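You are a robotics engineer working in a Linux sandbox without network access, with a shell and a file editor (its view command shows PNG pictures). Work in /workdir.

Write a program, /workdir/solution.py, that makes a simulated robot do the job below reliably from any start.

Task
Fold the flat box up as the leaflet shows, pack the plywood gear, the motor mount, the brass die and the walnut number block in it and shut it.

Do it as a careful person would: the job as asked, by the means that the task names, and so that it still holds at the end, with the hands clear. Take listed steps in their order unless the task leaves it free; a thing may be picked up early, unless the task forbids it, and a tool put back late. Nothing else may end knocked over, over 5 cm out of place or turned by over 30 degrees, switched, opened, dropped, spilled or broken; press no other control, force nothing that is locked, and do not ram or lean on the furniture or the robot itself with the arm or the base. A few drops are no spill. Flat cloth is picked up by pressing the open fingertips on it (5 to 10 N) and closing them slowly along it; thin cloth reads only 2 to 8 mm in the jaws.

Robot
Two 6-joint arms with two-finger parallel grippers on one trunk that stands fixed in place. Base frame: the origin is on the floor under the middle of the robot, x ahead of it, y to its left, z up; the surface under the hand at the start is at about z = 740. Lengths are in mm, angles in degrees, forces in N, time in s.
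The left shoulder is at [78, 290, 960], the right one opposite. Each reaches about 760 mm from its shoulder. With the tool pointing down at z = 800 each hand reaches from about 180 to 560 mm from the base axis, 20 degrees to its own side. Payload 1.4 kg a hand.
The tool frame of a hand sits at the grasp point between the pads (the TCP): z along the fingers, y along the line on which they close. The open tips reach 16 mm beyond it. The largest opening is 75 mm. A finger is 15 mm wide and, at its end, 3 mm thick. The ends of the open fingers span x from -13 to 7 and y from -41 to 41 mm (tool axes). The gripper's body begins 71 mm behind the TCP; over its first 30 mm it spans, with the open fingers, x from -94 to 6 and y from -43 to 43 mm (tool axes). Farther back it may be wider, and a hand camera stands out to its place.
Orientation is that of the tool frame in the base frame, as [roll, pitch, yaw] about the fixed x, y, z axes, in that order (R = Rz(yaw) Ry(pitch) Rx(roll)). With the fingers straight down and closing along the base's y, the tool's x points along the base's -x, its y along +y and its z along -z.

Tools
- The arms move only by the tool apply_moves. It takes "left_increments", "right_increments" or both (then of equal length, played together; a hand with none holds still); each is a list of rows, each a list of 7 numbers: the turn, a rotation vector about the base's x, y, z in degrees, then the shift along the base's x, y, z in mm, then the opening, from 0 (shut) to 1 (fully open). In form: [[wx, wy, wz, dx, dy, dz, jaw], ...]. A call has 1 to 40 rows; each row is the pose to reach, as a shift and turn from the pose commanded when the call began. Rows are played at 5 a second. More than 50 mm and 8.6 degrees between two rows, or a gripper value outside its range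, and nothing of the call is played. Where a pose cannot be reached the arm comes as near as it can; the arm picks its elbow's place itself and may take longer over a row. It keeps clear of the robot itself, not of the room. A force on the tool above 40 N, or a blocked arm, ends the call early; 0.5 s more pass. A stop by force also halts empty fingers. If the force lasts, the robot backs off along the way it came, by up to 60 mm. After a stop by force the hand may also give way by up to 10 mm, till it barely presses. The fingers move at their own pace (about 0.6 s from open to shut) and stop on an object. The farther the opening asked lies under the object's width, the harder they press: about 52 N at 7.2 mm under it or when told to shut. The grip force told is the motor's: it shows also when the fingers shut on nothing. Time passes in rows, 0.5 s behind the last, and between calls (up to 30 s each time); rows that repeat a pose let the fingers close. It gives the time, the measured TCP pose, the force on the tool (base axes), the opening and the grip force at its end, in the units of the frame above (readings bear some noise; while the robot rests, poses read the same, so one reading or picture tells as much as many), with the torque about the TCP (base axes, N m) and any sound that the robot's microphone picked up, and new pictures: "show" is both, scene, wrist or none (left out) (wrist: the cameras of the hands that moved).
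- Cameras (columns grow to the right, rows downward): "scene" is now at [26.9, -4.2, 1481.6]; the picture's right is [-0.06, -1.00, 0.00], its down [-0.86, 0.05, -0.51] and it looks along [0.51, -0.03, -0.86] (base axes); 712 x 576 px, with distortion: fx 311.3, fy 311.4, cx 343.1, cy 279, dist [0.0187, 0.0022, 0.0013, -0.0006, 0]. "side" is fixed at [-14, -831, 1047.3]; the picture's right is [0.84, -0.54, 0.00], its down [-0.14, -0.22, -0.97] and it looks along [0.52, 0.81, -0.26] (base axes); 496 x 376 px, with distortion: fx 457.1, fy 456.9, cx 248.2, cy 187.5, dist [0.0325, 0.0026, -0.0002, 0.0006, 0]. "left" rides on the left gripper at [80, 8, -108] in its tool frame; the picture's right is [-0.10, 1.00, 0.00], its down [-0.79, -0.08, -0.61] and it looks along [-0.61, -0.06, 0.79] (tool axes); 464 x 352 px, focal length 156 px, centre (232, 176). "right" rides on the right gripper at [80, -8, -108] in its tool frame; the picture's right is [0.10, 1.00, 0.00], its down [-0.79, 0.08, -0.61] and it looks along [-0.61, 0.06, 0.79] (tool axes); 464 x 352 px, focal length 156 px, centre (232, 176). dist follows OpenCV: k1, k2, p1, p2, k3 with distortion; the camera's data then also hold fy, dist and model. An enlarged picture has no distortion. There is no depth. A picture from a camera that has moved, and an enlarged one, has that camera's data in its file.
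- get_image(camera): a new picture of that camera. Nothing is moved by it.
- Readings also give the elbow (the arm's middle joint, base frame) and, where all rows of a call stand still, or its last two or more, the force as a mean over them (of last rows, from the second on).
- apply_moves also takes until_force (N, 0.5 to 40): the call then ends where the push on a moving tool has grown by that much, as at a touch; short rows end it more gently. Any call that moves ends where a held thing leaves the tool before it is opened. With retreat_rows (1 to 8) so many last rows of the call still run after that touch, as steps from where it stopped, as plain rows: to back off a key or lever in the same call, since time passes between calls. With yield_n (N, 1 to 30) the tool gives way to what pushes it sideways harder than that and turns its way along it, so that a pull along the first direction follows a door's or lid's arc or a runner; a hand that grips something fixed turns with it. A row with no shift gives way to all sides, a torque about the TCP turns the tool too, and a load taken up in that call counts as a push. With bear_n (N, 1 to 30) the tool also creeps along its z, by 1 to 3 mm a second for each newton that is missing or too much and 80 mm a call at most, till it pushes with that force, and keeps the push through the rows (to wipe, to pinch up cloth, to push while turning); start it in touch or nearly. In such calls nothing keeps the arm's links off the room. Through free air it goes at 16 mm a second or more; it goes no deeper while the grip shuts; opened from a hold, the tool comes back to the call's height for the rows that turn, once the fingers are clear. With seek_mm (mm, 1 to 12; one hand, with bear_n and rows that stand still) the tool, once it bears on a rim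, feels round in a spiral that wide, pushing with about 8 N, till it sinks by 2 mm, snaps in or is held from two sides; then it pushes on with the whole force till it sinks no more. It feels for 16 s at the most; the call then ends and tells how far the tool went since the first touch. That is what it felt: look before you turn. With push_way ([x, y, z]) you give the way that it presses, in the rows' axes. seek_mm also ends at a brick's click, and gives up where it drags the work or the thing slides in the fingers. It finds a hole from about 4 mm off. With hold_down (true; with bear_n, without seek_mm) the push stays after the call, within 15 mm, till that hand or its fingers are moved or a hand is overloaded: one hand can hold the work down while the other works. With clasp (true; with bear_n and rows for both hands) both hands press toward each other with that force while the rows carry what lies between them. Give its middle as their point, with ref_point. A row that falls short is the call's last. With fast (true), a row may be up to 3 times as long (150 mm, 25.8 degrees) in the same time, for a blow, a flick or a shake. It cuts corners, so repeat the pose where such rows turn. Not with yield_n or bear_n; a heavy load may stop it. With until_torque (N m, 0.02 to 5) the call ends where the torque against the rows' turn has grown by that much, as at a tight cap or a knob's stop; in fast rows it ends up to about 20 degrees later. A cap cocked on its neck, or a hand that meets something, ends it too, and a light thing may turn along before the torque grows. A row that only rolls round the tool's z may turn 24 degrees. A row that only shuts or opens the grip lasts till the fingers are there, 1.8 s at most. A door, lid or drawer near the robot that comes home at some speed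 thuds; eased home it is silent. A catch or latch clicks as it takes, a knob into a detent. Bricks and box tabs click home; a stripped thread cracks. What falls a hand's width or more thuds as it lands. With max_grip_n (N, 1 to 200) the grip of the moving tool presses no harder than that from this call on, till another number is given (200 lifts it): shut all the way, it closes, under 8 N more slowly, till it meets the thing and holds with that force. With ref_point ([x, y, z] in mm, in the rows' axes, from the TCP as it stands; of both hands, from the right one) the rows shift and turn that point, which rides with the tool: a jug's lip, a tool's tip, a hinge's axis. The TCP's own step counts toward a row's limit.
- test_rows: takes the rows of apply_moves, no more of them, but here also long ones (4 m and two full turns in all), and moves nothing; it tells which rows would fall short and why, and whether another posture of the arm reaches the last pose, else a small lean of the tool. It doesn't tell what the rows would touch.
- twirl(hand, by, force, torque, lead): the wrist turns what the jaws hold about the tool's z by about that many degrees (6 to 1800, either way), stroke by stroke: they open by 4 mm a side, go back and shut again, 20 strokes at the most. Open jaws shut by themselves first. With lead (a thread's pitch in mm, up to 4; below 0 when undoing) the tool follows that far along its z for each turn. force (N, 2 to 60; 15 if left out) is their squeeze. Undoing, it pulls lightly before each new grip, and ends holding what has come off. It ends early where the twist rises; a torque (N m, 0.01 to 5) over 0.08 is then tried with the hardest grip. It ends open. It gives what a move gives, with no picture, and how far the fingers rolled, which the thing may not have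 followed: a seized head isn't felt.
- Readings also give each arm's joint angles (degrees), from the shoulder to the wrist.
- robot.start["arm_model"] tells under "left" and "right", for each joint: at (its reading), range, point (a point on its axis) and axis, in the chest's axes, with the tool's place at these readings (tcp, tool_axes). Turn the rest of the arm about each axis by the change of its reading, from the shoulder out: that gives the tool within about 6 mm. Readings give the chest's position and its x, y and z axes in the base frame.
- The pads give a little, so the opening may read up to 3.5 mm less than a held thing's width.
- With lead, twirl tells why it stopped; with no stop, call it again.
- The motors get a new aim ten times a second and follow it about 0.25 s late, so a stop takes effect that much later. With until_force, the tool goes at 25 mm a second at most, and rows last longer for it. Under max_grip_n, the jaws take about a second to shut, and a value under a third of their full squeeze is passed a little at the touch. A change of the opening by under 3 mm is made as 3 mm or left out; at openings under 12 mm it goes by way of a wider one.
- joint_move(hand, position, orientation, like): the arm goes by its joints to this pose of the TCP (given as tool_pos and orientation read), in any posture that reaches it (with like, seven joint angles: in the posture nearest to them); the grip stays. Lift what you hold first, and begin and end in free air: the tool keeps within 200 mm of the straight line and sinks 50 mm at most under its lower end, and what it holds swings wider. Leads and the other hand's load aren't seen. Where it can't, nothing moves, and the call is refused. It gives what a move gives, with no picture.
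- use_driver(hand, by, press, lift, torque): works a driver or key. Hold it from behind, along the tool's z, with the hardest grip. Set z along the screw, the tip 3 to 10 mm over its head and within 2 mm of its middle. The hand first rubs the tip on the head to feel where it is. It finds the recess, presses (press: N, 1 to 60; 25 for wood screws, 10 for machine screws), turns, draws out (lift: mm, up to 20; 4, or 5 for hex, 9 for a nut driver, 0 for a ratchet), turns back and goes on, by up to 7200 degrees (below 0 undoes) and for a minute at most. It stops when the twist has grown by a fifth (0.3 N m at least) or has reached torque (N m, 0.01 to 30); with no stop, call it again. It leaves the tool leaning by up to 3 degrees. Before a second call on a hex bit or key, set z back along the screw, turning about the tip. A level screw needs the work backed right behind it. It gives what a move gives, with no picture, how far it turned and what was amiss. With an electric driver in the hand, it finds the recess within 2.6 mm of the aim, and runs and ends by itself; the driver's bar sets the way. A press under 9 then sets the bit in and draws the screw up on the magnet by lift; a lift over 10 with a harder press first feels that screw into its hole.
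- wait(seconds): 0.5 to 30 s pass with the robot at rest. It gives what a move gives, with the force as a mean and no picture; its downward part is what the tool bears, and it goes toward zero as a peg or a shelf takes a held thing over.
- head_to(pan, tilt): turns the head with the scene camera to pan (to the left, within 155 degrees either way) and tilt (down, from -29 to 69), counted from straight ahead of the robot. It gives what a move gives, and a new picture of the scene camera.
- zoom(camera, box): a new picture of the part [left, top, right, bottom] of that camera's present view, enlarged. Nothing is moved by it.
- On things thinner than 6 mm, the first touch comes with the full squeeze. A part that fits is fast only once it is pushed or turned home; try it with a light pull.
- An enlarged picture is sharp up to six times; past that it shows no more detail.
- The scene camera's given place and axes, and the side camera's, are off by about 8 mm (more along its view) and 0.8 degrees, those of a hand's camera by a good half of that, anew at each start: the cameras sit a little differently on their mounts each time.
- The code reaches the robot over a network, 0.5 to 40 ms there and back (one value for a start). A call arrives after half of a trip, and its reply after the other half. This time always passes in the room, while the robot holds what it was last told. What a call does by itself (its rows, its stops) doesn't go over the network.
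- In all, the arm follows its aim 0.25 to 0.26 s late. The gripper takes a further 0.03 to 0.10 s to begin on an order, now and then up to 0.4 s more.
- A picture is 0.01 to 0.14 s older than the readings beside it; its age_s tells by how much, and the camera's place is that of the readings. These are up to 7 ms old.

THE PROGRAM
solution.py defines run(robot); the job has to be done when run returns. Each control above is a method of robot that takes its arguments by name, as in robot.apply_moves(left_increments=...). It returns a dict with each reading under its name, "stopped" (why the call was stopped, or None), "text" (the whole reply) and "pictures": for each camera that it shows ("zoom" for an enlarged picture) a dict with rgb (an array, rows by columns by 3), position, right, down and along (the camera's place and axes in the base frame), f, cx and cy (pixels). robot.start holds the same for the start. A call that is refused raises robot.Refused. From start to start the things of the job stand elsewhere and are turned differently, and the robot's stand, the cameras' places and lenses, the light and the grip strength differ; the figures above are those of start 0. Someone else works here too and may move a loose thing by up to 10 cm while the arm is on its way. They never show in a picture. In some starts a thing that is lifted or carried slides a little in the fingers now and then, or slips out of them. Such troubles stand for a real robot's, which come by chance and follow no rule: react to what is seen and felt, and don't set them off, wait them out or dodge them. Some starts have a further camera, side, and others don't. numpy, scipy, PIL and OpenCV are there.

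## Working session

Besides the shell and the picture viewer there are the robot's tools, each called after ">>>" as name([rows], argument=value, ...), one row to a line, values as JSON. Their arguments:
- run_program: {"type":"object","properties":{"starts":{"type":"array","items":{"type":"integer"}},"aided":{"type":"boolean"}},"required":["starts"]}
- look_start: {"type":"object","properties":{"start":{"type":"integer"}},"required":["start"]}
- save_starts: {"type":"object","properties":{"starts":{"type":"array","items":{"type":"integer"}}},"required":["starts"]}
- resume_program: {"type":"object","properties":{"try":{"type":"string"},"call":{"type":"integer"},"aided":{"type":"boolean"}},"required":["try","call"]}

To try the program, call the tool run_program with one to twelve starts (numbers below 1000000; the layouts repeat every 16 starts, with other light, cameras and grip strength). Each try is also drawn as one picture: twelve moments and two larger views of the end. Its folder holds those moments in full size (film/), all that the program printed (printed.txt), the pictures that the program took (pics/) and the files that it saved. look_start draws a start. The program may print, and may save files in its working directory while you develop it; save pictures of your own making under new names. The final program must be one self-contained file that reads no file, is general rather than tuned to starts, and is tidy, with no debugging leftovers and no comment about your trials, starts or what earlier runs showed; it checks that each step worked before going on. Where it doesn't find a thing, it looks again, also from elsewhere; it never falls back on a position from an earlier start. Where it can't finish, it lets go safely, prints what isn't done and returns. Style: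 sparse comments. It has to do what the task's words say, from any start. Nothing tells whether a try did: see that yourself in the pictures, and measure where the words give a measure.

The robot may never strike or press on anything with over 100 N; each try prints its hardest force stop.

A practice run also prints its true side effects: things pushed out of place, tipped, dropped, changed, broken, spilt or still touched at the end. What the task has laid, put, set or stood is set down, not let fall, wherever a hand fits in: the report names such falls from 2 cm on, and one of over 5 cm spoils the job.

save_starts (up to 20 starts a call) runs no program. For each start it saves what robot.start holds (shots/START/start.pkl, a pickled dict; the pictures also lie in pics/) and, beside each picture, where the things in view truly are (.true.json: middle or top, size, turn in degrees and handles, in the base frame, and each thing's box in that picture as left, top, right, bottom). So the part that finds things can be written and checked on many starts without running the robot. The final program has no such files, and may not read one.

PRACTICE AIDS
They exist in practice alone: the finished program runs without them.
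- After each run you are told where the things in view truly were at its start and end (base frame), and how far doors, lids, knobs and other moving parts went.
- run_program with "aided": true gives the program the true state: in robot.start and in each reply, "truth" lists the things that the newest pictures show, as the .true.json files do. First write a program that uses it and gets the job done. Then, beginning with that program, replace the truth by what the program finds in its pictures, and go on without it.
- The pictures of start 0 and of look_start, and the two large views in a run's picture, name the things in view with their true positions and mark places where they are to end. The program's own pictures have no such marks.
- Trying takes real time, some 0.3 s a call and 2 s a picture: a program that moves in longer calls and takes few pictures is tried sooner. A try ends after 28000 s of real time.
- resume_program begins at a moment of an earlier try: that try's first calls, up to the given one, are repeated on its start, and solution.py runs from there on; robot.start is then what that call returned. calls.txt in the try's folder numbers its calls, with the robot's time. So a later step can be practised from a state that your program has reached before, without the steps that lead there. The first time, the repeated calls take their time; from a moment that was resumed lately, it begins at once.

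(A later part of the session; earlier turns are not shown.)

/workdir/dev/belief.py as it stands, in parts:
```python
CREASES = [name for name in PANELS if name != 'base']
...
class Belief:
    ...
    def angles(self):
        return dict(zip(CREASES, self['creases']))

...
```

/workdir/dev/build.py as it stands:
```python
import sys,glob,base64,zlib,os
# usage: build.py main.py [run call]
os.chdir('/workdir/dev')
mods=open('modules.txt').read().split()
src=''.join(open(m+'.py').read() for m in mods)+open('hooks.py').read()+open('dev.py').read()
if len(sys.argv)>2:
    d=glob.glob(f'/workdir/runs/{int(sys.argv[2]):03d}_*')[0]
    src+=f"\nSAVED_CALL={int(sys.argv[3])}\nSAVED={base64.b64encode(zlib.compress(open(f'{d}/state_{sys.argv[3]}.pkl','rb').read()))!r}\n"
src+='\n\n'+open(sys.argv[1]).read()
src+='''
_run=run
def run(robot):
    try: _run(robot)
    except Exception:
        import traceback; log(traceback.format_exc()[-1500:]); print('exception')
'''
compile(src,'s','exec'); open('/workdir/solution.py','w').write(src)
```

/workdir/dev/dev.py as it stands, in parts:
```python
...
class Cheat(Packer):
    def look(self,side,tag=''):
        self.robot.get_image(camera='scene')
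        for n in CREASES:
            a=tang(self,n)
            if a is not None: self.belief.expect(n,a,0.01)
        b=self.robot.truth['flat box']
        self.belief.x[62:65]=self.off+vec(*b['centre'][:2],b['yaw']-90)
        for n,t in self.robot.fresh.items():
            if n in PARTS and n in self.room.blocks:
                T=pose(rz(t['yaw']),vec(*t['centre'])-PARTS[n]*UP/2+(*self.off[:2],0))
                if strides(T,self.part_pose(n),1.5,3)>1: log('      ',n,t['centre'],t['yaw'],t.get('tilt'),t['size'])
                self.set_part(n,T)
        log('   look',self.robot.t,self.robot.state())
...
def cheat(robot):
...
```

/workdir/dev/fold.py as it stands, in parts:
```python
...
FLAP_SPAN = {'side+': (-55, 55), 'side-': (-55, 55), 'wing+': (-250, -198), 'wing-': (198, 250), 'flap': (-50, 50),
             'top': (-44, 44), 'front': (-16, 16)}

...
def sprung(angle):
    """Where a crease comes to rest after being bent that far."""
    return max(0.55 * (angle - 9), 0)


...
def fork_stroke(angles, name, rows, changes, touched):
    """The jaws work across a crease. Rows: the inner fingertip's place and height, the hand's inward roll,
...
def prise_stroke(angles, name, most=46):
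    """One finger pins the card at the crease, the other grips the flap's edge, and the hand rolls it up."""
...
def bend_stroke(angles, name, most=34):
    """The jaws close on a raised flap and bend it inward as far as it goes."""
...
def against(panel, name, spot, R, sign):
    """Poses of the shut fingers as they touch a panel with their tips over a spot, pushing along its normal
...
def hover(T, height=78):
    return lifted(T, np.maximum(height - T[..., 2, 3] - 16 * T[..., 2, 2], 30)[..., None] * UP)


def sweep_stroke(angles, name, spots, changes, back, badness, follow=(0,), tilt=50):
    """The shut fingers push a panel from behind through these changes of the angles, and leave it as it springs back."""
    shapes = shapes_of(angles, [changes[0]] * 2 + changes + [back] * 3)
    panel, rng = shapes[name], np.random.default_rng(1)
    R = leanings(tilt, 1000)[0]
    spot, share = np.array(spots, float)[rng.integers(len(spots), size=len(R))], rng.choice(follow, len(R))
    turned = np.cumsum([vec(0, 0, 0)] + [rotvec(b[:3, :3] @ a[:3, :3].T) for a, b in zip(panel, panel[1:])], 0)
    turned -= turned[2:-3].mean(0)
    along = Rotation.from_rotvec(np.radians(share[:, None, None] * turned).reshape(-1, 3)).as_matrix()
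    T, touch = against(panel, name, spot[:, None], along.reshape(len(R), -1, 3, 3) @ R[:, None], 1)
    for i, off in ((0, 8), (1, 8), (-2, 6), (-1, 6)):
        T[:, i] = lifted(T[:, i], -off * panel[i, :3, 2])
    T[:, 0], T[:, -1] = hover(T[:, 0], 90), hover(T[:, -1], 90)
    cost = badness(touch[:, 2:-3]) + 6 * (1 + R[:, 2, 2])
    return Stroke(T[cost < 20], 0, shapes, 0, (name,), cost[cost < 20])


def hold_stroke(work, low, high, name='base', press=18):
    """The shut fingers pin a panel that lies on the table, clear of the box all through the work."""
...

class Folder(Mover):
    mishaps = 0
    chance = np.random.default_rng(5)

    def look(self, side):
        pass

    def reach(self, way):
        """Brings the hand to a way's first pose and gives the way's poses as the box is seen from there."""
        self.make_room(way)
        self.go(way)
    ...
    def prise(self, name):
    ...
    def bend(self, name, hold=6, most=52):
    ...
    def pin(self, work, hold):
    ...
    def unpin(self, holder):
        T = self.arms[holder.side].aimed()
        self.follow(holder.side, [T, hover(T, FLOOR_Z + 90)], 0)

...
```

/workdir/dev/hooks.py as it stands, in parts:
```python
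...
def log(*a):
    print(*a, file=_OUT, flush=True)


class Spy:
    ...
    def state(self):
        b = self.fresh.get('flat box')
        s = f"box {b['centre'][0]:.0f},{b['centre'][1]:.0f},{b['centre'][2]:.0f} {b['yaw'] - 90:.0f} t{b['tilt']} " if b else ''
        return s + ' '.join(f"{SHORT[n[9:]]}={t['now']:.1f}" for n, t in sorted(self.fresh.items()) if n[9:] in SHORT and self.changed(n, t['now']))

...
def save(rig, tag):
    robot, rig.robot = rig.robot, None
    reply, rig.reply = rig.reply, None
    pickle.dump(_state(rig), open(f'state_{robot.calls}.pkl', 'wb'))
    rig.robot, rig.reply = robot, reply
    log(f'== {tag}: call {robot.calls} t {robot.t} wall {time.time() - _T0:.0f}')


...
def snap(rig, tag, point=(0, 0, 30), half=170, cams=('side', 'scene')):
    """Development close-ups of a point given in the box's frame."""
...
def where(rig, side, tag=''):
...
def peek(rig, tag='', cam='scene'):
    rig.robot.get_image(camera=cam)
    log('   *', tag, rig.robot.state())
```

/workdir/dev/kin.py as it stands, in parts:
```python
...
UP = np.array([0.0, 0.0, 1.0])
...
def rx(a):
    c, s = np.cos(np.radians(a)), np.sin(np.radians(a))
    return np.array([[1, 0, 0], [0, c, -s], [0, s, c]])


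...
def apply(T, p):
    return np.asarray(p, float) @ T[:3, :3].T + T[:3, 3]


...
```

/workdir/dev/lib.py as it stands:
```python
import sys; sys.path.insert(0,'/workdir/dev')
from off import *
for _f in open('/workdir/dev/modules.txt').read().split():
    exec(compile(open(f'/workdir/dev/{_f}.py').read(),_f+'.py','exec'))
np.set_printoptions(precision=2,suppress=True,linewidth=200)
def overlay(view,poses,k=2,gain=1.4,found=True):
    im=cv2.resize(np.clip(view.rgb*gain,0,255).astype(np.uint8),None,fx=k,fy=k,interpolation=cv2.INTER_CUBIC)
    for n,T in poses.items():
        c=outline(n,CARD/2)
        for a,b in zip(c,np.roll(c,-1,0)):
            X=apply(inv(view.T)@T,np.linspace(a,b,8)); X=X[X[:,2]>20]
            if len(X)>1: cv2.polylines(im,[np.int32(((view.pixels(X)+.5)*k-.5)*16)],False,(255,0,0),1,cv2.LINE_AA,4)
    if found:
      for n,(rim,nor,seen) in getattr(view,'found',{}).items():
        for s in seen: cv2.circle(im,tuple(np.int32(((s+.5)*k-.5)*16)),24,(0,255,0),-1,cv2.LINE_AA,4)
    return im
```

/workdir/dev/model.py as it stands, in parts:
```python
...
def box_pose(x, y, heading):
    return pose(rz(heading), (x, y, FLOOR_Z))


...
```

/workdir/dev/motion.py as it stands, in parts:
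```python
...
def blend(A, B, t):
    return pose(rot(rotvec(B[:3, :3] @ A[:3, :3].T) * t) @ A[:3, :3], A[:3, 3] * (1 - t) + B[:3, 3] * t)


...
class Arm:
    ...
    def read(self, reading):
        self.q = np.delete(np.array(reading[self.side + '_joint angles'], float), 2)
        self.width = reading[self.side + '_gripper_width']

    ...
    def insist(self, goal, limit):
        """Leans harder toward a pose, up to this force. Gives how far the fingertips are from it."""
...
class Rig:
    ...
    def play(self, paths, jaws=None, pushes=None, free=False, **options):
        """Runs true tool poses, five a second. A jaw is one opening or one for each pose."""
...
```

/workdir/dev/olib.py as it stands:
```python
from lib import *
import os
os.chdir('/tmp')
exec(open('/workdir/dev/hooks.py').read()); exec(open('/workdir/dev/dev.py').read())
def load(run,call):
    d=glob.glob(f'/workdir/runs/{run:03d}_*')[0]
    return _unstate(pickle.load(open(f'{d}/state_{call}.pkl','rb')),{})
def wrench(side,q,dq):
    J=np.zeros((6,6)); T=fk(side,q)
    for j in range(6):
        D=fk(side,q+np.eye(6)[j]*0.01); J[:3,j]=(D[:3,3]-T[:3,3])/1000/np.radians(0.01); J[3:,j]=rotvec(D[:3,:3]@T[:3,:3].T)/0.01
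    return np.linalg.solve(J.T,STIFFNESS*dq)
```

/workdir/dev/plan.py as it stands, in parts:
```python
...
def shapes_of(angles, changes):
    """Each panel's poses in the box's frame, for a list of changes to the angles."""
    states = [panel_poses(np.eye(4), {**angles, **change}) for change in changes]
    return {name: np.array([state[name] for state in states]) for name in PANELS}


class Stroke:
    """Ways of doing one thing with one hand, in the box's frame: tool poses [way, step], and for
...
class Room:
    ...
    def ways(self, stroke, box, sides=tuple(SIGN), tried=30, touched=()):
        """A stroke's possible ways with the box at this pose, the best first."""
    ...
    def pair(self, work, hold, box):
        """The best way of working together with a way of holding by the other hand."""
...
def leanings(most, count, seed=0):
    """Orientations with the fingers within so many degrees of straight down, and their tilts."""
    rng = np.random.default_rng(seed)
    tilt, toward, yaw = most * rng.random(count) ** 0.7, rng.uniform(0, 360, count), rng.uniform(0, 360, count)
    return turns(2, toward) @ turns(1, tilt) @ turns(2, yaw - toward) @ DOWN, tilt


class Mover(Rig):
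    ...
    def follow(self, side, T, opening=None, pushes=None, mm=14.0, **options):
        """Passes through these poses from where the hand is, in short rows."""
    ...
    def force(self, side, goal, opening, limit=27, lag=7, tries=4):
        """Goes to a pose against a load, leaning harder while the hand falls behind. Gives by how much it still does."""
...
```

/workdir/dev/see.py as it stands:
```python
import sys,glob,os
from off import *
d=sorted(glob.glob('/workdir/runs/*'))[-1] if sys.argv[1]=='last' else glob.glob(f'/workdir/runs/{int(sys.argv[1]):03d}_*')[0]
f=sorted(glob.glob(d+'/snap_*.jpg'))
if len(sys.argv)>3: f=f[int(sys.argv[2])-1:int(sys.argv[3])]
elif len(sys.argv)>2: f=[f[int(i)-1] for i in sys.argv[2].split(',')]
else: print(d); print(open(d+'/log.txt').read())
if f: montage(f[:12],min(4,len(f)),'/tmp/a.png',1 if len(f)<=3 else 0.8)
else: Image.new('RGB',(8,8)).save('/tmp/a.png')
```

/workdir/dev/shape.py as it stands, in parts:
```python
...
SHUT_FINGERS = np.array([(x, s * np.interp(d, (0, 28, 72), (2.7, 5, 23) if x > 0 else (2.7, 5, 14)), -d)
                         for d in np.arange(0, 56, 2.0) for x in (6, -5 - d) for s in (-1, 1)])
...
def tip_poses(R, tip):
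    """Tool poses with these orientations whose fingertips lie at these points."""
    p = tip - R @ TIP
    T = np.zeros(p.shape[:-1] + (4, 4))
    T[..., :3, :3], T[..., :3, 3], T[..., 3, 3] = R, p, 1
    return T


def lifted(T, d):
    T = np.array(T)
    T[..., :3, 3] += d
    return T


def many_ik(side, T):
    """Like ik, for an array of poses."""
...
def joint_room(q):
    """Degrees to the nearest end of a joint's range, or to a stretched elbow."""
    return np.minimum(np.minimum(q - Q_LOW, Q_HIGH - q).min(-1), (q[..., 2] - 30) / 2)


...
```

>>> resume_program(try="053_start14", call=378, aided=true)

```text
start 14: the program ran to its end; ended at 715 s after 71 calls; force stops 0; side effects: none; picture: runs/054_start14/film.png
truly, at the start (base frame, mm): flat box middle [325.0, -154.0, 741.0], turned 123.0 degrees; plywood gear middle [702.0, 155.0, 749.0], turned 101.0 degrees; flat box inside top [324.0, -155.0, 743.0], turned 123.0 degrees; motor mount middle [558.0, -33.0, 748.0], turned 109.0 degrees; brass die middle [504.0, 60.0, 748.0], turned 18.0 degrees; walnut number block middle [713.0, -9.0, 749.0], turned 27.0 degrees; flat box right side middle [264.0, -60.0, 741.0], turned to -0.0 degrees (shut 90.0, open 0.0); flat box back wall middle [236.0, -213.0, 741.0], turned to -0.0 degrees (shut 90.0, open 0.0); flat box front wall middle [415.0, -96.0, 741.0], turned to -0.0 degrees (shut 90.0, open 0.0); flat box right back ear middle [175.0, -119.0, 741.0], turned to 0.0 degrees (shut 90.0, open 0.0); flat box right front ear middle [354.0, -2.0, 741.0], turned to -0.0 degrees (shut 90.0, open 0.0); flat box left side middle [387.0, -248.0, 741.0], turned to 0.0 degrees (shut 90.0, open 0.0); flat box wall top middle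 [439.0, -80.0, 741.0], turned to -0.0 degrees (shut 90.0, open 0.0); flat box inner wall middle [463.0, -64.0, 741.0], turned to -0.0 degrees (shut 90.0, open 0.0); flat box left back ear middle [297.0, -306.0, 741.0], turned to 0.0 degrees (shut 90.0, open 0.0); flat box left front ear middle [477.0, -189.0, 741.0], turned to -0.0 degrees (shut 90.0, open 0.0)
truly, at the end (base frame, mm): flat box middle [371.0, -94.0, 742.0], turned 169.0 degrees; plywood gear middle [701.0, 121.0, 765.0], turned 148.0 degrees; flat box inside top [370.0, -95.0, 743.0], turned 169.0 degrees; motor mount middle [596.0, -128.0, 748.0], turned 90.0 degrees; brass die middle [614.0, 34.0, 748.0], turned 0.0 degrees; walnut number block middle [684.0, -36.0, 749.0], turned 27.0 degrees; flat box left lid wing middle [413.0, -318.0, 761.0], turned to 83.2 degrees (shut 90.0, open 0.0); flat box wall top middle [386.0, -17.0, 793.0], turned to 77.8 degrees (shut 90.0, open 0.0); flat box right front ear middle [329.0, -6.0, 768.0], turned to 89.6 degrees (shut 90.0, open 0.0); flat box inner wall middle [385.0, -20.0, 769.0], turned to 101.2 degrees (shut 90.0, open 0.0); flat box front wall middle [386.0, -13.0, 767.0], turned to 89.6 degrees (shut 90.0, open 0.0); flat box lid middle [330.0, -299.0, 741.0], turned to 0.0 degrees (shut 90.0, open 0.0); flat box right side middle [285.0, -77.0, 767.0], turned to 88.7 degrees (shut 90.0, open 0.0); flat box lid flap middle [312.0, -395.0, 742.0], turned to 0.3 degrees (shut 90.0, open 0.0); flat box left back ear middle [412.0, -192.0, 767.0], turned to 69.1 degrees (shut 90.0, open 0.0); flat box back wall middle [350.0, -199.0, 742.0], turned to -0.0 degrees (shut 90.0, open 0.0)
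truly, parts that move: flat box right side turns from 90 (shut) to 0 (open) degrees: -0 at the start, -0 to 88.8 on the way, 88.7 at the end; flat box back wall turns from 90 (shut) to 0 (open) degrees: -0 at the start, -0.2 to 1.7 on the way, -0 at the end; flat box front wall turns from 90 (shut) to 0 (open) degrees: -0 at the start, -0 to 90.5 on the way, 89.6 at the end; flat box right back ear turns from 90 (shut) to 0 (open) degrees: 0 at the start, 0 to 84.8 on the way, 84.7 at the end; flat box right front ear turns from 90 (shut) to 0 (open) degrees: -0 at the start, -0 to 90 on the way, 89.6 at the end; flat box left side turns from 90 (shut) to 0 (open) degrees: 0 at the start, 0 to 88.8 on the way, 88.8 at the end; flat box wall top turns from 90 (shut) to 0 (open) degrees: -0 at the start, -0 to 79.7 on the way, 77.8 at the end; flat box inner wall turns from 90 (shut) to 0 (open) degrees: -0 at the start, -0 to 121.6 on the way, 101.2 at the end
```

```bash
cd /workdir/dev; python3 see.py last | cut -c1-220
```

```text
/workdir/runs/054_start14
   look 602.1 box 375,-88,742 81 t1 front=90.5 inner=120.1 back_ear-=85.0 front_ear-=90.0 side-=87.9 back_ear+=84.7 front_ear+=90.0 side+=87.9 top=58.4
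20 [0.2, -1.9, 23.9]
  20 behind 0 tips [-9. 50.] [-9. 50.] w 0.0 grip 42.2 push [0. 0. 0.] [0. 0. 0.]
   *  box 374,-87,741 81 t0 inner=117.9 top=61.7
22 [-0.3, -3.6, 25.8]
  22 behind 0 tips [-11.  47.] [-11.  47.] w 0.0 grip 42.3 push [0. 0. 0.] [0. 0. 0.]
   *  box 374,-87,742 81 t0 inner=105.0 top=75.2
   >> 384 heard: click, click
24 [0.7, -1.5, 27.0]
  24 behind 0 tips [-11.  46.] [-11.  46.] w 0.0 grip 42.4 push [0. 0. 0.] [0. 0. 0.]
   *  box 374,-87,742 81 t0 inner=100.7 side-=88.8 side+=88.8 top=79.7
  0 behind 0 tips [ -4. 101.] [ -4. 101.] w 0.0 grip 42.0 push [0. 0. 0.] [0. 0. 0.]
   *  box 374,-87,742 81 t0 
   look 610.3 box 374,-87,741 81 t0 front=89.6 top=78.0
== clicked: call 389 t 610.3 wall 64
   look 615.9 box 376,-91,742 79 t0 
      prised False tips [3.3 3.6] [26.  27.6] grip 0.1 w 33.0 F [-0.7  3.1  7.8] M [-0.1  0.3  0.3] 8.6
   look 623.9 box 374,-91,742 79 t0 wing+=8.6
   look 626.1 box 374,-91,742 79 t0 
      prised False tips [4.  8.6] [26.5 32.8] grip 9.3 w 33.0 F [0.6 2.7 8.2] M [-2.1  1.2  0.2] 62.2
   look 634.3 box 374,-91,742 78 t0 wing+=28.5
   look 636.5 box 374,-91,742 78 t0 
      prised False tips [-0.1  4.3] [18.1 22.6] grip 4.1 w 25.8 F [-0.4  1.8  7.4] M [-1.8  1.5 -0. ] 95.5
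   look 644.6 box 372,-92,742 78 t0 wing+=47.9
   look 646.5 box 372,-92,742 78 t0 
      bent tips [-5.9  5.5] [-4.6  7.1] grip 45.8 w 2.0 F [ 1.3 -3.   4.1] M [0.8 1.  1.6] 141.9
   look 663.5 box 369,-92,742 78 t0 wing+=83.5
   look 666.7 box 369,-92,742 78 t0 back_ear-=68.9
      prised False tips [-3.1  2.5] [18.2 24.8] grip 0.1 w 30.9 F [-0.2 -1.5 14.2] M [-1.4  1.2  0.2] 9.8
   look 674.8 box 370,-93,742 78 t0 wing-=9.8
   look 677.5 box 370,-93,742 78 t0 
      prised True tips [-1.9  2.6] [24.7 31.3] grip 9.4 w 39.1 F [-0.3 -2.3 13.8] M [-3.3  0.9 -1. ] 55.2
   look 685.5 box 368,-92,742 78 t0 wing-=24.7
   look 687.8 box 368,-92,742 78 t0 
      prised True tips [-1.1  4.2] [21.4 28.4] grip 10.6 w 33.0 F [-1.5 -2.  13.2] M [-2.3  1.3 -0.6] 80.1
   look 695.8 box 368,-92,742 78 t0 wing-=38.8
   look 697.7 box 368,-92,742 78 t0 
      bent tips [-4.5  5.5] [-3.2  7.1] grip 54.9 w 2.0 F [-1.6 -4.9 10.6] M [-0.   0.9  0.5] 140.7
   look 714.4 box 371,-94,742 79 t0 wing-=83.2
== wings: call 445 t 714.4 wall 319
   [1] wings side: box 371,-94,742 79 t0 
   [2] wings scene: box 371,-94,742 79 t0 
```

View /tmp/a.png

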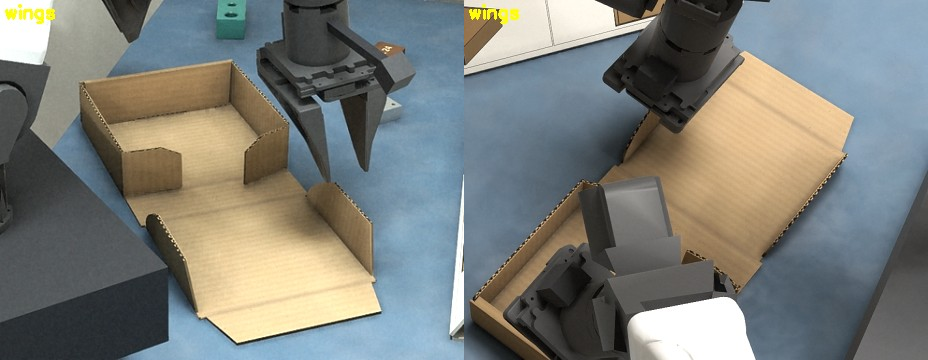

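```bash
cd /workdir/dev; python3 - <<'E'
s=open('fold.py').read()
s=s.replace("""             'top': (-44, 44), 'front': (-16, 16)}""","""             'top': (-44, 44), 'front': (-16, 16), 'back': (-36, 36)}""")
s=s.replace("""

class Folder(Mover):""",'''

def lift_strokes(angles, last_roll):
    """The jaws take the lid's flap and draw the back wall upright by it, and back to where it will rest."""
    start, rows, changes = angles['back'] + angles['lid'], [], []
    for slope, opening, away in [(start, 34, 60), (start, 34, 0), (start, 0, 0), (start, 0, 0)] + [
            (a, 0, 0) for a in (*np.linspace(start, 99, 7)[1:], 99, 85, 70, 56)] + [(56, 34, 0), (56, 34, 45)]:
        roll = np.interp(slope, (start, 99), (start + angles['flap'] - 90, last_roll))
        back = min(0.93 * slope, 91)
        changes.append({'back': back, 'lid': slope - back, 'flap': 90 + roll - slope})
        tip = 51.2 * rx(back)[1:, 1] + 153 * rx(slope)[1:, 1] + rx(roll)[1:, 1:] @ (-opening / 2, 14 + away)
        rows.append((*tip, roll, opening, 0))
    work = fork_stroke(angles, 'back', rows, changes, ('lid', 'flap'))
    return work, hold_stroke(work, (-20, -50), (60, 50), press=12)


def lid_strokes(angles):
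    """One hand sweeps the lid over. The other holds the box by its front wall and then tucks the flap in."""
    back, lid, flap = angles['back'], angles['lid'], angles['flap']
    rows = [(back + (91 - back) * k, lid + max(10 - lid, 0) * k, flap, np.interp(k, (0.6, 1), (135, 110)))
            for k in (0, 0, 0, 0.25, 0.5, 0.75, 1)]
    rows += [(91, max(a, lid), flap, 90) for a in (24, 38, 52)] + [(91, 64, flap, 90)] * 3
    rows += [(91, a, tuck, 90) for a, tuck in ((64, 110), (69, 110), (74, 110), (79, 104), (79, 95), (84, 90), (90, 90), (90, 90))]
    shapes = shapes_of(angles, [dict(zip(('back', 'lid', 'flap'), row)) for row in rows])
    R, rng = leanings(55, 1200)[0], np.random.default_rng(1)
    across = rng.uniform(-30, 30, (len(R), 1))
    spots = lambda u: np.stack(np.broadcast_arrays(u, across), -1)
    T, touch = against(shapes['lid'], 'lid', spots(-132.7 - np.array(rows)[:, 3]), R[:, None], 1)
    T[:, :2] = lifted(T[:, :2], -12 * shapes['lid'][0, :3, 2])
    T[:, 0], T[:, -1] = lifted(T[:, 0], -40 * R[:, :, 2]), lifted(T[:, -1], 50 * UP)
    cost = np.abs(touch[:, 7:, 0] + 222.7).max(1) / 2 + 6 * (1 + R[:, 2, 2]) + np.abs(across[:, 0]) / 15
    sweep = Stroke(T[cost < 12], 0, shapes, 0, ('lid', 'flap'), cost[cost < 12])
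    low = (SHUT_FINGERS[:8] @ np.swapaxes(R, -1, -2))[..., 2].min(1)
    T = tip_poses(R, np.c_[np.full(len(R), 78.5), across, 53 - low])[:, None].repeat(len(rows), 1)
    depth = np.array([28, 28, 28, 27, 16])
    T[:, 12:17], touch = against(shapes['flap'][12:17], 'flap', spots(-285.7 - depth), R[:, None], 1)
    T[:, 12] = lifted(T[:, 12], (12, 0, 0))
    for i, base, shift in ((0, 2, (10, 0, 45)), (1, 2, (0, 0, 6)), (11, 2, (22, 0, 14)), (17, 2, (12, 0, 16)), (np.s_[18:], [2], (45, 0, 45))):
        T[:, i] = lifted(T[:, base], shift)
    cost = np.abs(touch[..., 0] + 285.7 + depth).max(1) / 2 + 6 * (1 + R[:, 2, 2]) + np.abs(across[:, 0]) / 15
    press = np.where(np.abs(np.arange(len(rows)) - 6.5) < 4, 10, 0)
    return sweep, Stroke(T[cost < 12], 0, shapes, press, ('front', 'top', 'inner', 'flap'), cost[cost < 12])


class Folder(Mover):''')
s+='''
    def lift_back(self):
        for roll in (45, 32, 20):
            strokes = lift_strokes(self.belief.angles(), roll)
            if self.room.pair(*strokes, self.belief.box()):
                break
        way, holder = self.pin(*strokes)
        T = self.belief.box() @ way.T
        self.follow(way.side, T[:-5], way.opening[:-5], mm=20)
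        self.robot.wait(seconds=3)
        peek(self, 'lifted')
        self.follow(way.side, T[-5:], way.opening[-5:], mm=20)
        self.unpin(holder)
        self.look(way.side)

    def shut(self):
        way, holder = self.pin(*lid_strokes(self.belief.angles()))
        side, box = way.side, self.belief.box()
        T, H = box @ way.T, box @ holder.T
        self.follow(side, T[:10], 0)
        peek(self, 'swept')
        self.force(side, T[10], 0, limit=8, lag=2.5)
        snap(self, 'ajar', (20, 0, 50), 130, cams=('side',))
        self.follow(holder.side, H[10:14], 0, mm=8)
        self.force(holder.side, H[13], 0, limit=8, lag=2.5)
        snap(self, 'tucked', (20, 0, 50), 130, cams=('side',))
        for i in (14, 15, 16):
            self.play({side: [blend(T[i - 1], T[i], 0.5), T[i]], holder.side: [blend(H[i - 1], H[i], 0.5), H[i]]})
            self.arms[side].insist(T[i], 10)
            snap(self, str(i), (20, 0, 50), 130, cams=('side',))
        self.arms[holder.side].load[:] = 0
        self.follow(holder.side, H[17:19], 0)
        self.force(side, T[18], 0, limit=14, lag=3)
        self.follow(side, [T[19]] * 3, 0, -8 * UP)
        snap(self, 'pressed', (20, 0, 50), 130, cams=('side',))
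        self.robot.wait(seconds=8)
        self.arms[side].load[:] = 0
        self.follow(side, T[19:], 0)
        self.look(side)
'''
open('fold.py','w').write(s)
E
cat > t2.py <<'E'
from olib import *
rig=load(54,445); A=rig.belief.angles(); box=rig.belief.box(); print(rig.belief['box'])
for st in (prise_stroke(A,'flap'),bend_stroke({**A,'flap':35},'flap',52),bend_stroke({**A,'flap':35},'flap',49)):
    ws=rig.room.ways(st,box); print(len(st.T),[(x.side,round(x.score,1)) for x in ws[:3]])
A['flap']=84
for roll in (45,32,20):
    t=time.time(); w,h=lift_strokes(A,roll); b=rig.room.pair(w,h,box); print(roll,len(w.T),len(h.T),b and (b[0],b[1].side),time.time()-t)
A.update(back=52,lid=3,flap=75)
t=time.time(); w,h=lid_strokes(A); b=rig.room.pair(w,h,box); print(len(w.T),len(h.T),b and (b[0],b[1].side,b[1].T[3][:3,2]*10,b[2].T[3][:3,2]*10,b[2].T[3][:3,0]*10),time.time()-t)
if b: print(np.c_[apply(np.eye(4),b[1].T[:,:3,3]+16*b[1].T[:,:3,2]),b[2].T[:,:3,3]+16*b[2].T[:,:3,2]])
E
python3 t2.py
```

```text
[373.2 -95.8  78.2]
24 [('right', np.float64(9.0)), ('right', np.float64(0.3)), ('right', np.float64(-4.2))]
14 []
16 []
45 44 93 None 0.8784229755401611
32 44 93 None 1.0298817157745361
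20 44 93 (np.float64(10.978998311682975), 'right') 0.7737183570861816
443 218 (np.float64(27.851239827815768), 'right', array([ 1.1, -0.8, -9.9]), array([-5.4, -3.2, -7.8]), array([-2.6,  9.4, -2.1])) 4.542195558547974
[[-218.6   -2.   173.9   88.5    5.9  100.9]
 [-214.3   -5.4  134.3   78.5    5.9   61.9]
 [-204.4   -5.4  141.1   78.5    5.9   55.9]
 [-170.2   -5.4  164.3   78.5    5.9   55.9]
 [-133.6   -5.4  178.9   78.5    5.9   55.9]
 [ -94.9   -5.4  176.2   78.5    5.9   55.9]
 [ -64.    -5.4  160.    78.5    5.9   55.9]
 [ -46.4   -5.4  134.6   78.5    5.9   55.9]
 [ -27.    -5.4  123.6   78.5    5.9   55.9]
 [ -10.8   -5.4  108.    78.5    5.9   55.9]
 [  -0.2   -5.4   91.8   78.5    5.9   55.9]
 [  -0.2   -5.4   91.8  100.5    5.9   69.9]
 [  -0.2   -5.4   91.8   91.1    5.9   97. ]
 [  -0.2   -5.4   91.8   65.5    5.9   88.4]
 [   3.1   -5.4   84.4   68.3    5.9   75.5]
 [   5.7   -5.4   76.7   69.9    5.9   63.4]
 [   7.7   -5.4   68.9   74.1    5.9   61.4]
 [   7.7   -5.4   68.9   90.5    5.9   71.9]
 [   8.9   -5.4   61.   123.5    5.9  100.9]
 [   9.4   -5.4   51.8  123.5    5.9  100.9]
 [   9.4   -5.4  101.8  123.5    5.9  100.9]]
```

```bash
cd /workdir/dev; cat > t2.py <<'E'
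from olib import *
rig=load(54,445); A=rig.belief.angles(); box=rig.belief.box(); print(rig.belief['box'])
for wings in (83,0):
  for roll in (52,46,40,34,28):
    st=bend_stroke({**A,'flap':35,'wing+':wings,'wing-':wings},'flap',roll)
    q=many_ik('right',box@st.T); 
    ws=rig.room.ways(st,box); print(wings,roll,len(st.T),[(x.side,int(x.score)) for x in ws[:3]],joint_room(q).min(1).max(), q[joint_room(q).min(1).argmax(),-6])
for x,y,h in ((395,-90,80),(400,-60,70),(410,-40,60),(420,-120,80),(420,-20,80),(440,-90,60)):
    print(x,y,h,[len(rig.room.ways(bend_stroke({**A,'flap':35},'flap',roll),box_pose(x,y,h))) for roll in (52,46,40)])
E
python3 t2.py
```

```text
[373.2 -95.8  78.2]
83 52 14 [] 40.23331566227323 [ 12.   47.3 115.4  44.4 136.1  35.5]
83 46 16 [('right', 0)] 43.458750380242805 [  9.8  42.5 119.3  38.9 131.9  29.6]
83 40 20 [('right', 10), ('right', 1)] 43.47194981667991 [  7.4  38.3 122.7  34.4 127.3  24.3]
83 34 24 [('right', 10), ('right', 5), ('right', 3)] 43.485514787392106 [  4.6  34.5 125.5  30.7 122.4  19.4]
83 28 28 [('right', 13), ('right', 10), ('right', 9)] 45.22169858693652 [  0.4  34.5 121.4  30.5 117.2  13.8]
0 52 30 [('right', 13), ('right', 9), ('right', 8)] 40.23331566227323 [ 12.   47.3 115.4  44.4 136.1  35.5]
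0 46 40 [('right', 16), ('right', 15), ('right', 10)] 43.458750380242805 [  9.8  42.5 119.3  38.9 131.9  29.6]
0 40 40 [('right', 16), ('right', 15), ('right', 11)] 43.5285372703192 [  6.   38.8 118.5  22.2 131.4  13.2]
0 34 46 [('right', 16), ('right', 15), ('right', 11)] 44.89747746457125 [  3.4  35.5 120.9  19.5 125.5  10.2]
0 28 46 [('right', 16), ('right', 15), ('right', 11)] 45.54891809171695 [  0.5  32.7 122.8  17.4 119.4   7.5]
395 -90 80 [2, 4, 6]
400 -60 70 [0, 0, 1]
410 -40 60 [0, 0, 0]
420 -120 80 [5, 5, 6]
420 -20 80 [2, 4, 7]
440 -90 60 [0, 0, 1]
```

```bash
cd /workdir/dev; cat > e9.py <<'E'
def run(robot):
    rig=cheat(robot); rig.look('right')
    for i in range(6):
        if rig.belief['flap']>31: break
        rig.prise('flap')
    rig.bend('flap',8,46); save(rig,'flap')
    rig.lift_back(); save(rig,'back')
    snap(rig,'back',(-60,0,80),220,cams=('side',))
    rig.shut(); save(rig,'shut')
    snap(rig,'shut',(0,0,50),150,cams=('side',))
    rig.robot.wait(seconds=30); peek(rig)
    snap(rig,'later',(0,0,50),150,cams=('side',))
E
python3 build.py e9.py 54 445
```

```text
(no output)
```

>>> resume_program(try="054_start14", call=445, aided=true)

```text
start 14: the program ran to its end; ended at 868 s after 69 calls; force stops 0; side effects: none; picture: runs/055_start14/film.png
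truly, at the start (base frame, mm): flat box middle [325.0, -154.0, 741.0], turned 123.0 degrees; plywood gear middle [702.0, 155.0, 749.0], turned 101.0 degrees; flat box inside top [324.0, -155.0, 743.0], turned 123.0 degrees; motor mount middle [558.0, -33.0, 748.0], turned 109.0 degrees; brass die middle [504.0, 60.0, 748.0], turned 18.0 degrees; walnut number block middle [713.0, -9.0, 749.0], turned 27.0 degrees; flat box right side middle [264.0, -60.0, 741.0], turned to -0.0 degrees (shut 90.0, open 0.0); flat box back wall middle [236.0, -213.0, 741.0], turned to -0.0 degrees (shut 90.0, open 0.0); flat box front wall middle [415.0, -96.0, 741.0], turned to -0.0 degrees (shut 90.0, open 0.0); flat box right back ear middle [175.0, -119.0, 741.0], turned to 0.0 degrees (shut 90.0, open 0.0); flat box right front ear middle [354.0, -2.0, 741.0], turned to -0.0 degrees (shut 90.0, open 0.0); flat box left side middle [387.0, -248.0, 741.0], turned to 0.0 degrees (shut 90.0, open 0.0); flat box wall top middle [439.0, -80.0, 741.0], turned to -0.0 degrees (shut 90.0, open 0.0); flat box inner wall middle [463.0, -64.0, 741.0], turned to -0.0 degrees (shut 90.0, open 0.0); flat box left back ear middle [297.0, -306.0, 741.0], turned to 0.0 degrees (shut 90.0, open 0.0); flat box left front ear middle [477.0, -189.0, 741.0], turned to -0.0 degrees (shut 90.0, open 0.0)
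truly, at the end (base frame, mm): flat box middle [365.0, -102.0, 741.0], turned 168.0 degrees; plywood gear middle [701.0, 121.0, 765.0], turned 148.0 degrees; flat box inside top [365.0, -104.0, 743.0], turned 168.0 degrees; motor mount middle [596.0, -128.0, 748.0], turned 90.0 degrees; brass die middle [614.0, 34.0, 748.0], turned 0.0 degrees; walnut number block middle [684.0, -36.0, 749.0], turned 27.0 degrees; flat box wall top middle [381.0, -26.0, 793.0], turned to 75.7 degrees (shut 90.0, open 0.0); flat box front wall middle [382.0, -22.0, 767.0], turned to 89.6 degrees (shut 90.0, open 0.0); flat box inner wall middle [380.0, -29.0, 769.0], turned to 103.2 degrees (shut 90.0, open 0.0); flat box right front ear middle [325.0, -14.0, 768.0], turned to 89.6 degrees (shut 90.0, open 0.0); flat box left front ear middle [438.0, -38.0, 768.0], turned to 89.6 degrees (shut 90.0, open 0.0); flat box left side middle [450.0, -120.0, 767.0], turned to 88.6 degrees (shut 90.0, open 0.0); flat box right side middle [280.0, -84.0, 767.0], turned to 88.7 degrees (shut 90.0, open 0.0); flat box left back ear middle [405.0, -199.0, 768.0], turned to 74.3 degrees (shut 90.0, open 0.0); flat box right back ear middle [291.0, -169.0, 768.0], turned to 84.5 degrees (shut 90.0, open 0.0); flat box back wall middle [343.0, -207.0, 742.0], turned to 1.1 degrees (shut 90.0, open 0.0)
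truly, parts that move: flat box right side turns from 90 (shut) to 0 (open) degrees: -0 at the start, -0 to 88.8 on the way, 88.7 at the end; flat box back wall turns from 90 (shut) to 0 (open) degrees: -0 at the start, -0.2 to 15.6 on the way, 1.1 at the end; flat box front wall turns from 90 (shut) to 0 (open) degrees: -0 at the start, -0 to 90.5 on the way, 89.6 at the end; flat box right back ear turns from 90 (shut) to 0 (open) degrees: 0 at the start, 0 to 84.7 on the way, 84.5 at the end; flat box right front ear turns from 90 (shut) to 0 (open) degrees: -0 at the start, -0 to 90.1 on the way, 89.6 at the end; flat box left side turns from 90 (shut) to 0 (open) degrees: 0 at the start, 0 to 89.5 on the way, 88.6 at the end; flat box wall top turns from 90 (shut) to 0 (open) degrees: -0 at the start, -0 to 79.7 on the way, 75.7 at the end; flat box inner wall turns from 90 (shut) to 0 (open) degrees: -0 at the start, -0 to 120.1 on the way, 103.2 at the end
```

```bash
cd /workdir/dev; python3 see.py last | cut -c1-220
```

```text
/workdir/runs/055_start14
   look 714.4 box 371,-94,742 79 t0 front=89.6 inner=101.2 back_ear-=69.1 front_ear-=89.6 wing-=83.2 front_ear+=89.6 side+=88.7 top=77.8
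   look 719.9 box 371,-94,742 79 t0 wing+=83.3
      prised False tips [5.1 7.3] [27.2 31.9] grip 8.4 w 33.0 F [0.3 3.6 9.3] M [-0.9 -0.4  0.3] 51.7
   look 728.0 box 370,-95,742 79 t0 side-=89.5 flap=22.2
   look 730.4 box 370,-95,742 79 t0 
   >> 457 stopped in row 16 (right hand): the held thing left the tool; the commanded pose is now the measured one
      prised False tips [1.8 8.7] [21.5 30.2] grip 5.2 w 29.2 F [0.1 2.4 9.7] M [-0.2 -0.2 -0.2] 81.3
   look 740.3 box 370,-94,742 79 t0 flap=42.4
   look 742.2 box 370,-94,742 79 t0 
      bent tips [-5.5  6.2] [-3.3  8.4] grip 6.8 w 3.1 F [-0.1 -1.6  7.9] M [ 0.2  0.7 -0.5] 133.6
   look 759.1 box 367,-96,742 80 t0 flap=77.5
== flap: call 468 t 759.1 wall 359
   look 767.5 box 367,-96,742 80 t0 back_ear+=84.5
   look 772.2 box 367,-96,741 80 t0 
   * lifted box 369,-98,754 80 t9 back=15.6 inner=103.1 back_ear-=73.3 side-=88.0 lid=87.2 flap=2.1 top=75.9
   look 788.7 box 365,-101,741 78 t0 back=1.1 back_ear-=74.3 flap=28.3
== back: call 479 t 788.7 wall 439
   [1] back side: box 365,-101,741 78 t0 
   look 801.0 box 365,-101,741 78 t0 lid=41.2
   look 804.6 box 365,-101,741 78 t0 front=90.5 front_ear-=90.8
   * swept box 365,-102,741 78 t0 
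   [2] ajar side: box 365,-102,741 78 t0 
   [3] tucked side: box 365,-102,741 78 t0 front=89.6 front_ear-=89.6
   [4] 14 side: box 365,-102,741 78 t0 
   [5] 15 side: box 365,-102,741 78 t0 
   [6] 16 side: box 365,-102,741 78 t0 
   [7] pressed side: box 365,-102,741 78 t0 
   look 837.5 box 365,-102,741 78 t0 
== shut: call 510 t 837.5 wall 537
   [8] shut side: box 365,-102,741 78 t0 
   *  box 365,-102,741 78 t0 
   [9] later side: box 365,-102,741 78 t0 
```

View /tmp/a.png

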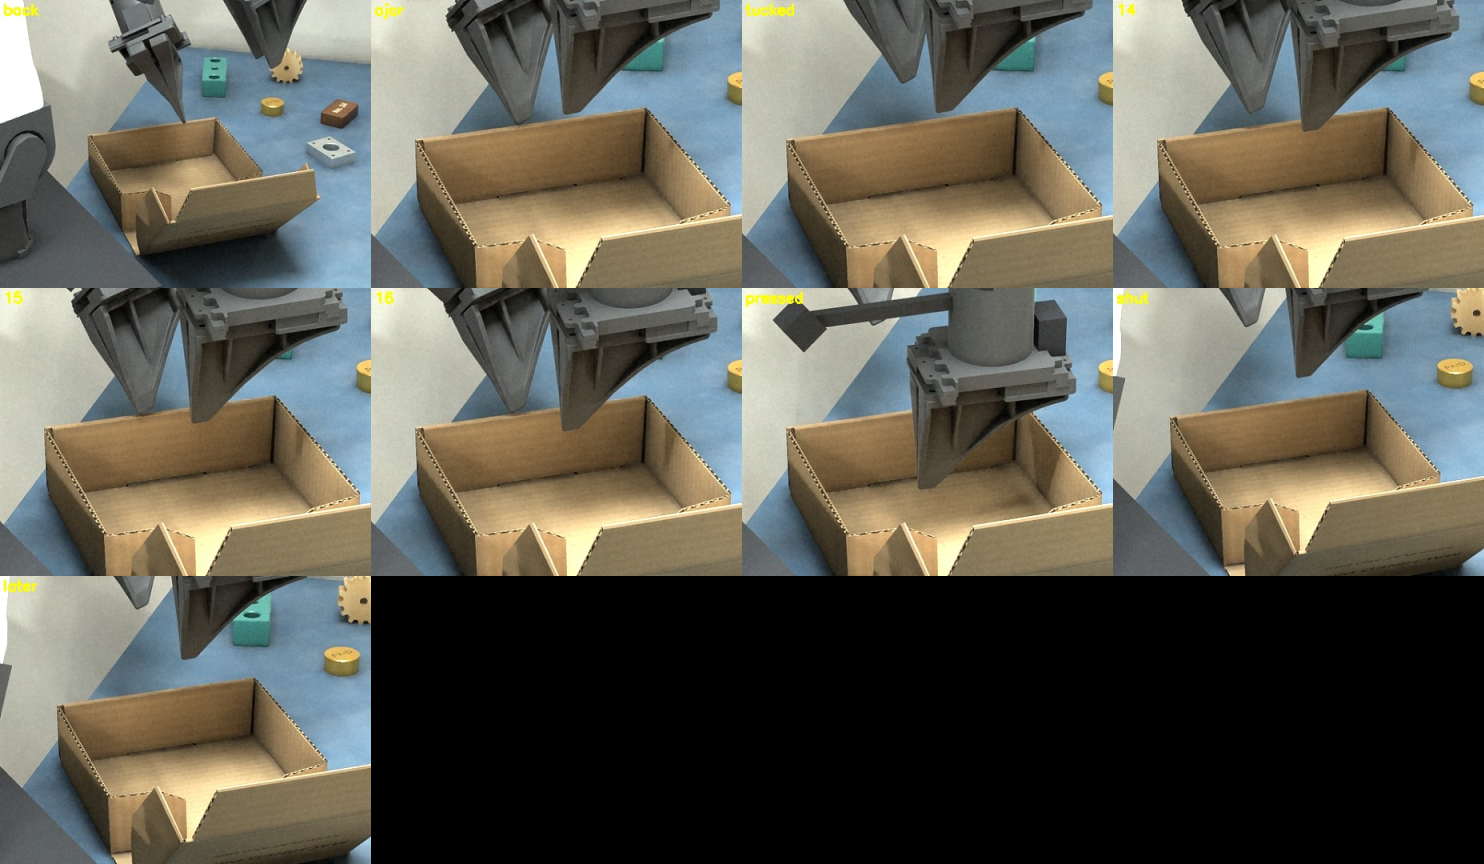

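```bash
cd /workdir/dev; python3 - <<'E'
s=open('fold.py').read()
a=s.index("def lift_strokes"); b=s.index("def lid_strokes")
s=s[:a]+'''def lift_strokes(angles, last_roll):
    """The jaws take the lid's flap and draw the back wall up by it, far enough for a finger to get underneath."""
    start, most, rows, changes = angles['back'] + angles['lid'], last_roll + 28, [], []
    rest = sprung(most) + 6
    for slope, opening, away in [(start, 34, 60), (start, 34, 0), (start, 0, 0), (start, 0, 0)] + [
            (a, 0, 0) for a in (*np.linspace(start, most, 5)[1:], most, rest)] + [(rest, 34, 0), (rest, 34, 45)]:
        roll = np.interp(slope, (start, most), (start + angles['flap'] - 90, last_roll))
        changes.append({'back': 0.9 * slope, 'lid': 0.1 * slope, 'flap': 90 + roll - slope})
        tip = 51.2 * rx(0.9 * slope)[1:, 1] + 153 * rx(slope)[1:, 1] + rx(roll)[1:, 1:] @ (-opening / 2, 14 + away)
        rows.append((*tip, roll, opening, 0))
    work = fork_stroke(angles, 'back', rows, changes, ('lid', 'flap'))
    return work, hold_stroke(work, (-55, -45), (-10, 45))


def back_strokes(angles):
    changes = [{'back': back, 'lid': lid} for back, lid in np.linspace((angles['back'], angles['lid']), (91, max(angles['lid'], 14)), 7)]
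    work = sweep_stroke(angles, 'lid', [(-266, v) for v in (-25, 0, 25)], changes, {'back': 48, 'lid': angles['lid']},
                        lambda touch: np.zeros(len(touch)), (0, 0.25, 0.5), 55, (-40, 0, 0))
    return work, hold_stroke(work, (-30, -45), (25, 45))


'''+s[b:]
s=s.replace("badness, follow=(0,), tilt=50):","badness, follow=(0,), tilt=50, away=None):")
s=s.replace("""    T[:, 0], T[:, -1] = hover(T[:, 0], 90), hover(T[:, -1], 90)
""","""    T[:, [0, -1]] = lifted(T[:, [0, -1]], away) if away else hover(T[:, [0, -1]], 90)
""")
s=s.replace("lifted(T[:, 0], -40 * R[:, :, 2]), lifted","lifted(T[:, 0], (-35, 0, 10)), lifted")
a=s.index("    def lift_back"); b=s.index("    def shut")
s=s[:a]+'''    def lift_back(self):
        for roll in (35, 27, 20):
            strokes = lift_strokes(self.belief.angles(), roll)
            if self.room.pair(*strokes, self.belief.box()):
                break
        way, holder = self.pin(*strokes)
        T = self.belief.box() @ way.T
        self.follow(way.side, T[:-3], way.opening[:-3], mm=20)
        self.robot.wait(seconds=2)
        peek(self, 'lifted %d' % roll, 'side')
        self.follow(way.side, T[-3:], way.opening[-3:], mm=20)
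        self.unpin(holder)
        self.look(way.side)

    def sweep(self, work, hold):
        way, holder = self.pin(work, hold)
        T = self.belief.box() @ way.T
        self.follow(way.side, T[:-3], 0)
        self.robot.wait(seconds=5)
        peek(self, 'swept', 'side')
        self.follow(way.side, T[-3:], 0)
        self.unpin(holder)
        self.look(way.side)

'''+s[b:]
open('fold.py','w').write(s)
s=open('dev.py').read()
s=s.replace("""        self.robot.get_image(camera='scene')
        for n in CREASES:""","""        if self.belief['wing-']>60: self.robot.get_image(camera='side'); log('   side',self.robot.state())
        self.robot.get_image(camera='scene')
        for n in CREASES:""")
open('dev.py','w').write(s)
E
cat > t2.py <<'E'
from olib import *
rig=load(55,468); A=rig.belief.angles(); box=rig.belief.box(); print(rig.belief['box'])
for roll in (35,27,20):
    t=time.time(); w,h=lift_strokes(A,roll); b=rig.room.pair(w,h,box); print(roll,len(w.T),len(h.T),b and (b[0],b[1].side),time.time()-t)
A.update(back=22,lid=0,flap=70)
t=time.time(); w,h=back_strokes(A); b=rig.room.pair(w,h,box); print(len(w.T),len(h.T),b and (b[0],b[1].side,b[1].T[2][:3,2]*10,b[2].T[3][:3,2]*10),time.time()-t)
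if b: print(b[1].T[:,:3,3]+16*b[1].T[:,:3,2])
E
python3 t2.py
cat > e9.py <<'E'
def run(robot):
    rig=cheat(robot); rig.look('right')
    rig.lift_back(); save(rig,'lifted')
    rig.sweep(*back_strokes(rig.belief.angles())); save(rig,'back')
    snap(rig,'back',(-60,0,80),220,cams=('side',))
    rig.shut(); save(rig,'shut')
    snap(rig,'shut',(0,0,50),150,cams=('side',))
    rig.robot.wait(seconds=30); peek(rig)
    snap(rig,'later',(0,0,50),150,cams=('side',))
E
python3 build.py e9.py 55 468
```

```text
[369.2 -97.8  79.2]
35 44 221 (np.float64(23.284101606514014), 'right') 1.042504072189331
27 44 278 (np.float64(28.838785464874626), 'right') 0.7642617225646973
20 44 315 (np.float64(30.47285795030315), 'right') 0.8198401927947998
65 138 (np.float64(19.23443474685072), 'right', array([ 7.3,  0.5, -6.8]), array([-2.7, -4.1, -8.7])) 2.9983813762664795
[[-301.9   25.    46.1]
 [-261.9   25.    46.1]
 [-258.9   25.    53.5]
 [-239.7   25.    96.1]
 [-210.7   25.   132.2]
 [-176.3   25.   158.5]
 [-137.3   25.   175.9]
 [ -95.2   25.   183.8]
 [ -52.3   25.   181.6]
 [-211.8   25.   131. ]
 [-216.2   25.   127. ]
 [-256.2   25.   127. ]]
```

>>> resume_program(try="055_start14", call=468, aided=true)

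```text
start 14: the program ran to its end; ended at 783 s after 16 calls; force stops 0; side effects: none; picture: runs/056_start14/film.png
truly, at the start (base frame, mm): flat box middle [325.0, -154.0, 741.0], turned 123.0 degrees; plywood gear middle [702.0, 155.0, 749.0], turned 101.0 degrees; flat box inside top [324.0, -155.0, 743.0], turned 123.0 degrees; motor mount middle [558.0, -33.0, 748.0], turned 109.0 degrees; brass die middle [504.0, 60.0, 748.0], turned 18.0 degrees; walnut number block middle [713.0, -9.0, 749.0], turned 27.0 degrees; flat box right side middle [264.0, -60.0, 741.0], turned to -0.0 degrees (shut 90.0, open 0.0); flat box back wall middle [236.0, -213.0, 741.0], turned to -0.0 degrees (shut 90.0, open 0.0); flat box front wall middle [415.0, -96.0, 741.0], turned to -0.0 degrees (shut 90.0, open 0.0); flat box right back ear middle [175.0, -119.0, 741.0], turned to 0.0 degrees (shut 90.0, open 0.0); flat box right front ear middle [354.0, -2.0, 741.0], turned to -0.0 degrees (shut 90.0, open 0.0); flat box left side middle [387.0, -248.0, 741.0], turned to 0.0 degrees (shut 90.0, open 0.0); flat box wall top middle [439.0, -80.0, 741.0], turned to -0.0 degrees (shut 90.0, open 0.0); flat box inner wall middle [463.0, -64.0, 741.0], turned to -0.0 degrees (shut 90.0, open 0.0); flat box left back ear middle [297.0, -306.0, 741.0], turned to 0.0 degrees (shut 90.0, open 0.0); flat box left front ear middle [477.0, -189.0, 741.0], turned to -0.0 degrees (shut 90.0, open 0.0)
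truly, at the end (base frame, mm): flat box middle [367.0, -98.0, 741.0], turned 169.0 degrees; plywood gear middle [701.0, 121.0, 765.0], turned 148.0 degrees; flat box inside top [367.0, -100.0, 743.0], turned 169.0 degrees; motor mount middle [596.0, -128.0, 748.0], turned 90.0 degrees; brass die middle [614.0, 34.0, 748.0], turned 0.0 degrees; walnut number block middle [684.0, -36.0, 749.0], turned 27.0 degrees; flat box lid flap middle [316.0, -359.0, 838.0], turned to 60.9 degrees (shut 90.0, open 0.0); flat box wall top middle [382.0, -21.0, 793.0], turned to 77.7 degrees (shut 90.0, open 0.0); flat box inner wall middle [381.0, -25.0, 769.0], turned to 101.3 degrees (shut 90.0, open 0.0); flat box left side middle [452.0, -115.0, 767.0], turned to 88.5 degrees (shut 90.0, open 0.0); flat box right side middle [281.0, -82.0, 767.0], turned to 88.7 degrees (shut 90.0, open 0.0); flat box right back ear middle [294.0, -167.0, 768.0], turned to 84.5 degrees (shut 90.0, open 0.0); flat box left back ear middle [409.0, -195.0, 768.0], turned to 71.6 degrees (shut 90.0, open 0.0); flat box front wall middle [382.0, -18.0, 767.0], turned to 89.6 degrees (shut 90.0, open 0.0); flat box back wall middle [346.0, -204.0, 741.0], turned to -0.0 degrees (shut 90.0, open 0.0); flat box left lid wing middle [413.0, -304.0, 798.0], turned to 83.1 degrees (shut 90.0, open 0.0)
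truly, parts that move: flat box right side turns from 90 (shut) to 0 (open) degrees: -0 at the start, -0 to 88.7 on the way, 88.7 at the end; flat box back wall turns from 90 (shut) to 0 (open) degrees: -0 at the start, -0 to 13.3 on the way, -0 at the end; flat box front wall turns from 90 (shut) to 0 (open) degrees: -0 at the start, -0 to 89.6 on the way, 89.6 at the end; flat box right back ear turns from 90 (shut) to 0 (open) degrees: 0 at the start, 0 to 84.6 on the way, 84.5 at the end; flat box right front ear turns from 90 (shut) to 0 (open) degrees: -0 at the start, -0 to -0 on the way, -0 at the end; flat box left side turns from 90 (shut) to 0 (open) degrees: 0 at the start, 0 to 89.5 on the way, 88.5 at the end; flat box wall top turns from 90 (shut) to 0 (open) degrees: -0 at the start, -0 to 77.8 on the way, 77.7 at the end; flat box inner wall turns from 90 (shut) to 0 (open) degrees: -0 at the start, -0 to 101.3 on the way, 101.3 at the end
exception
```

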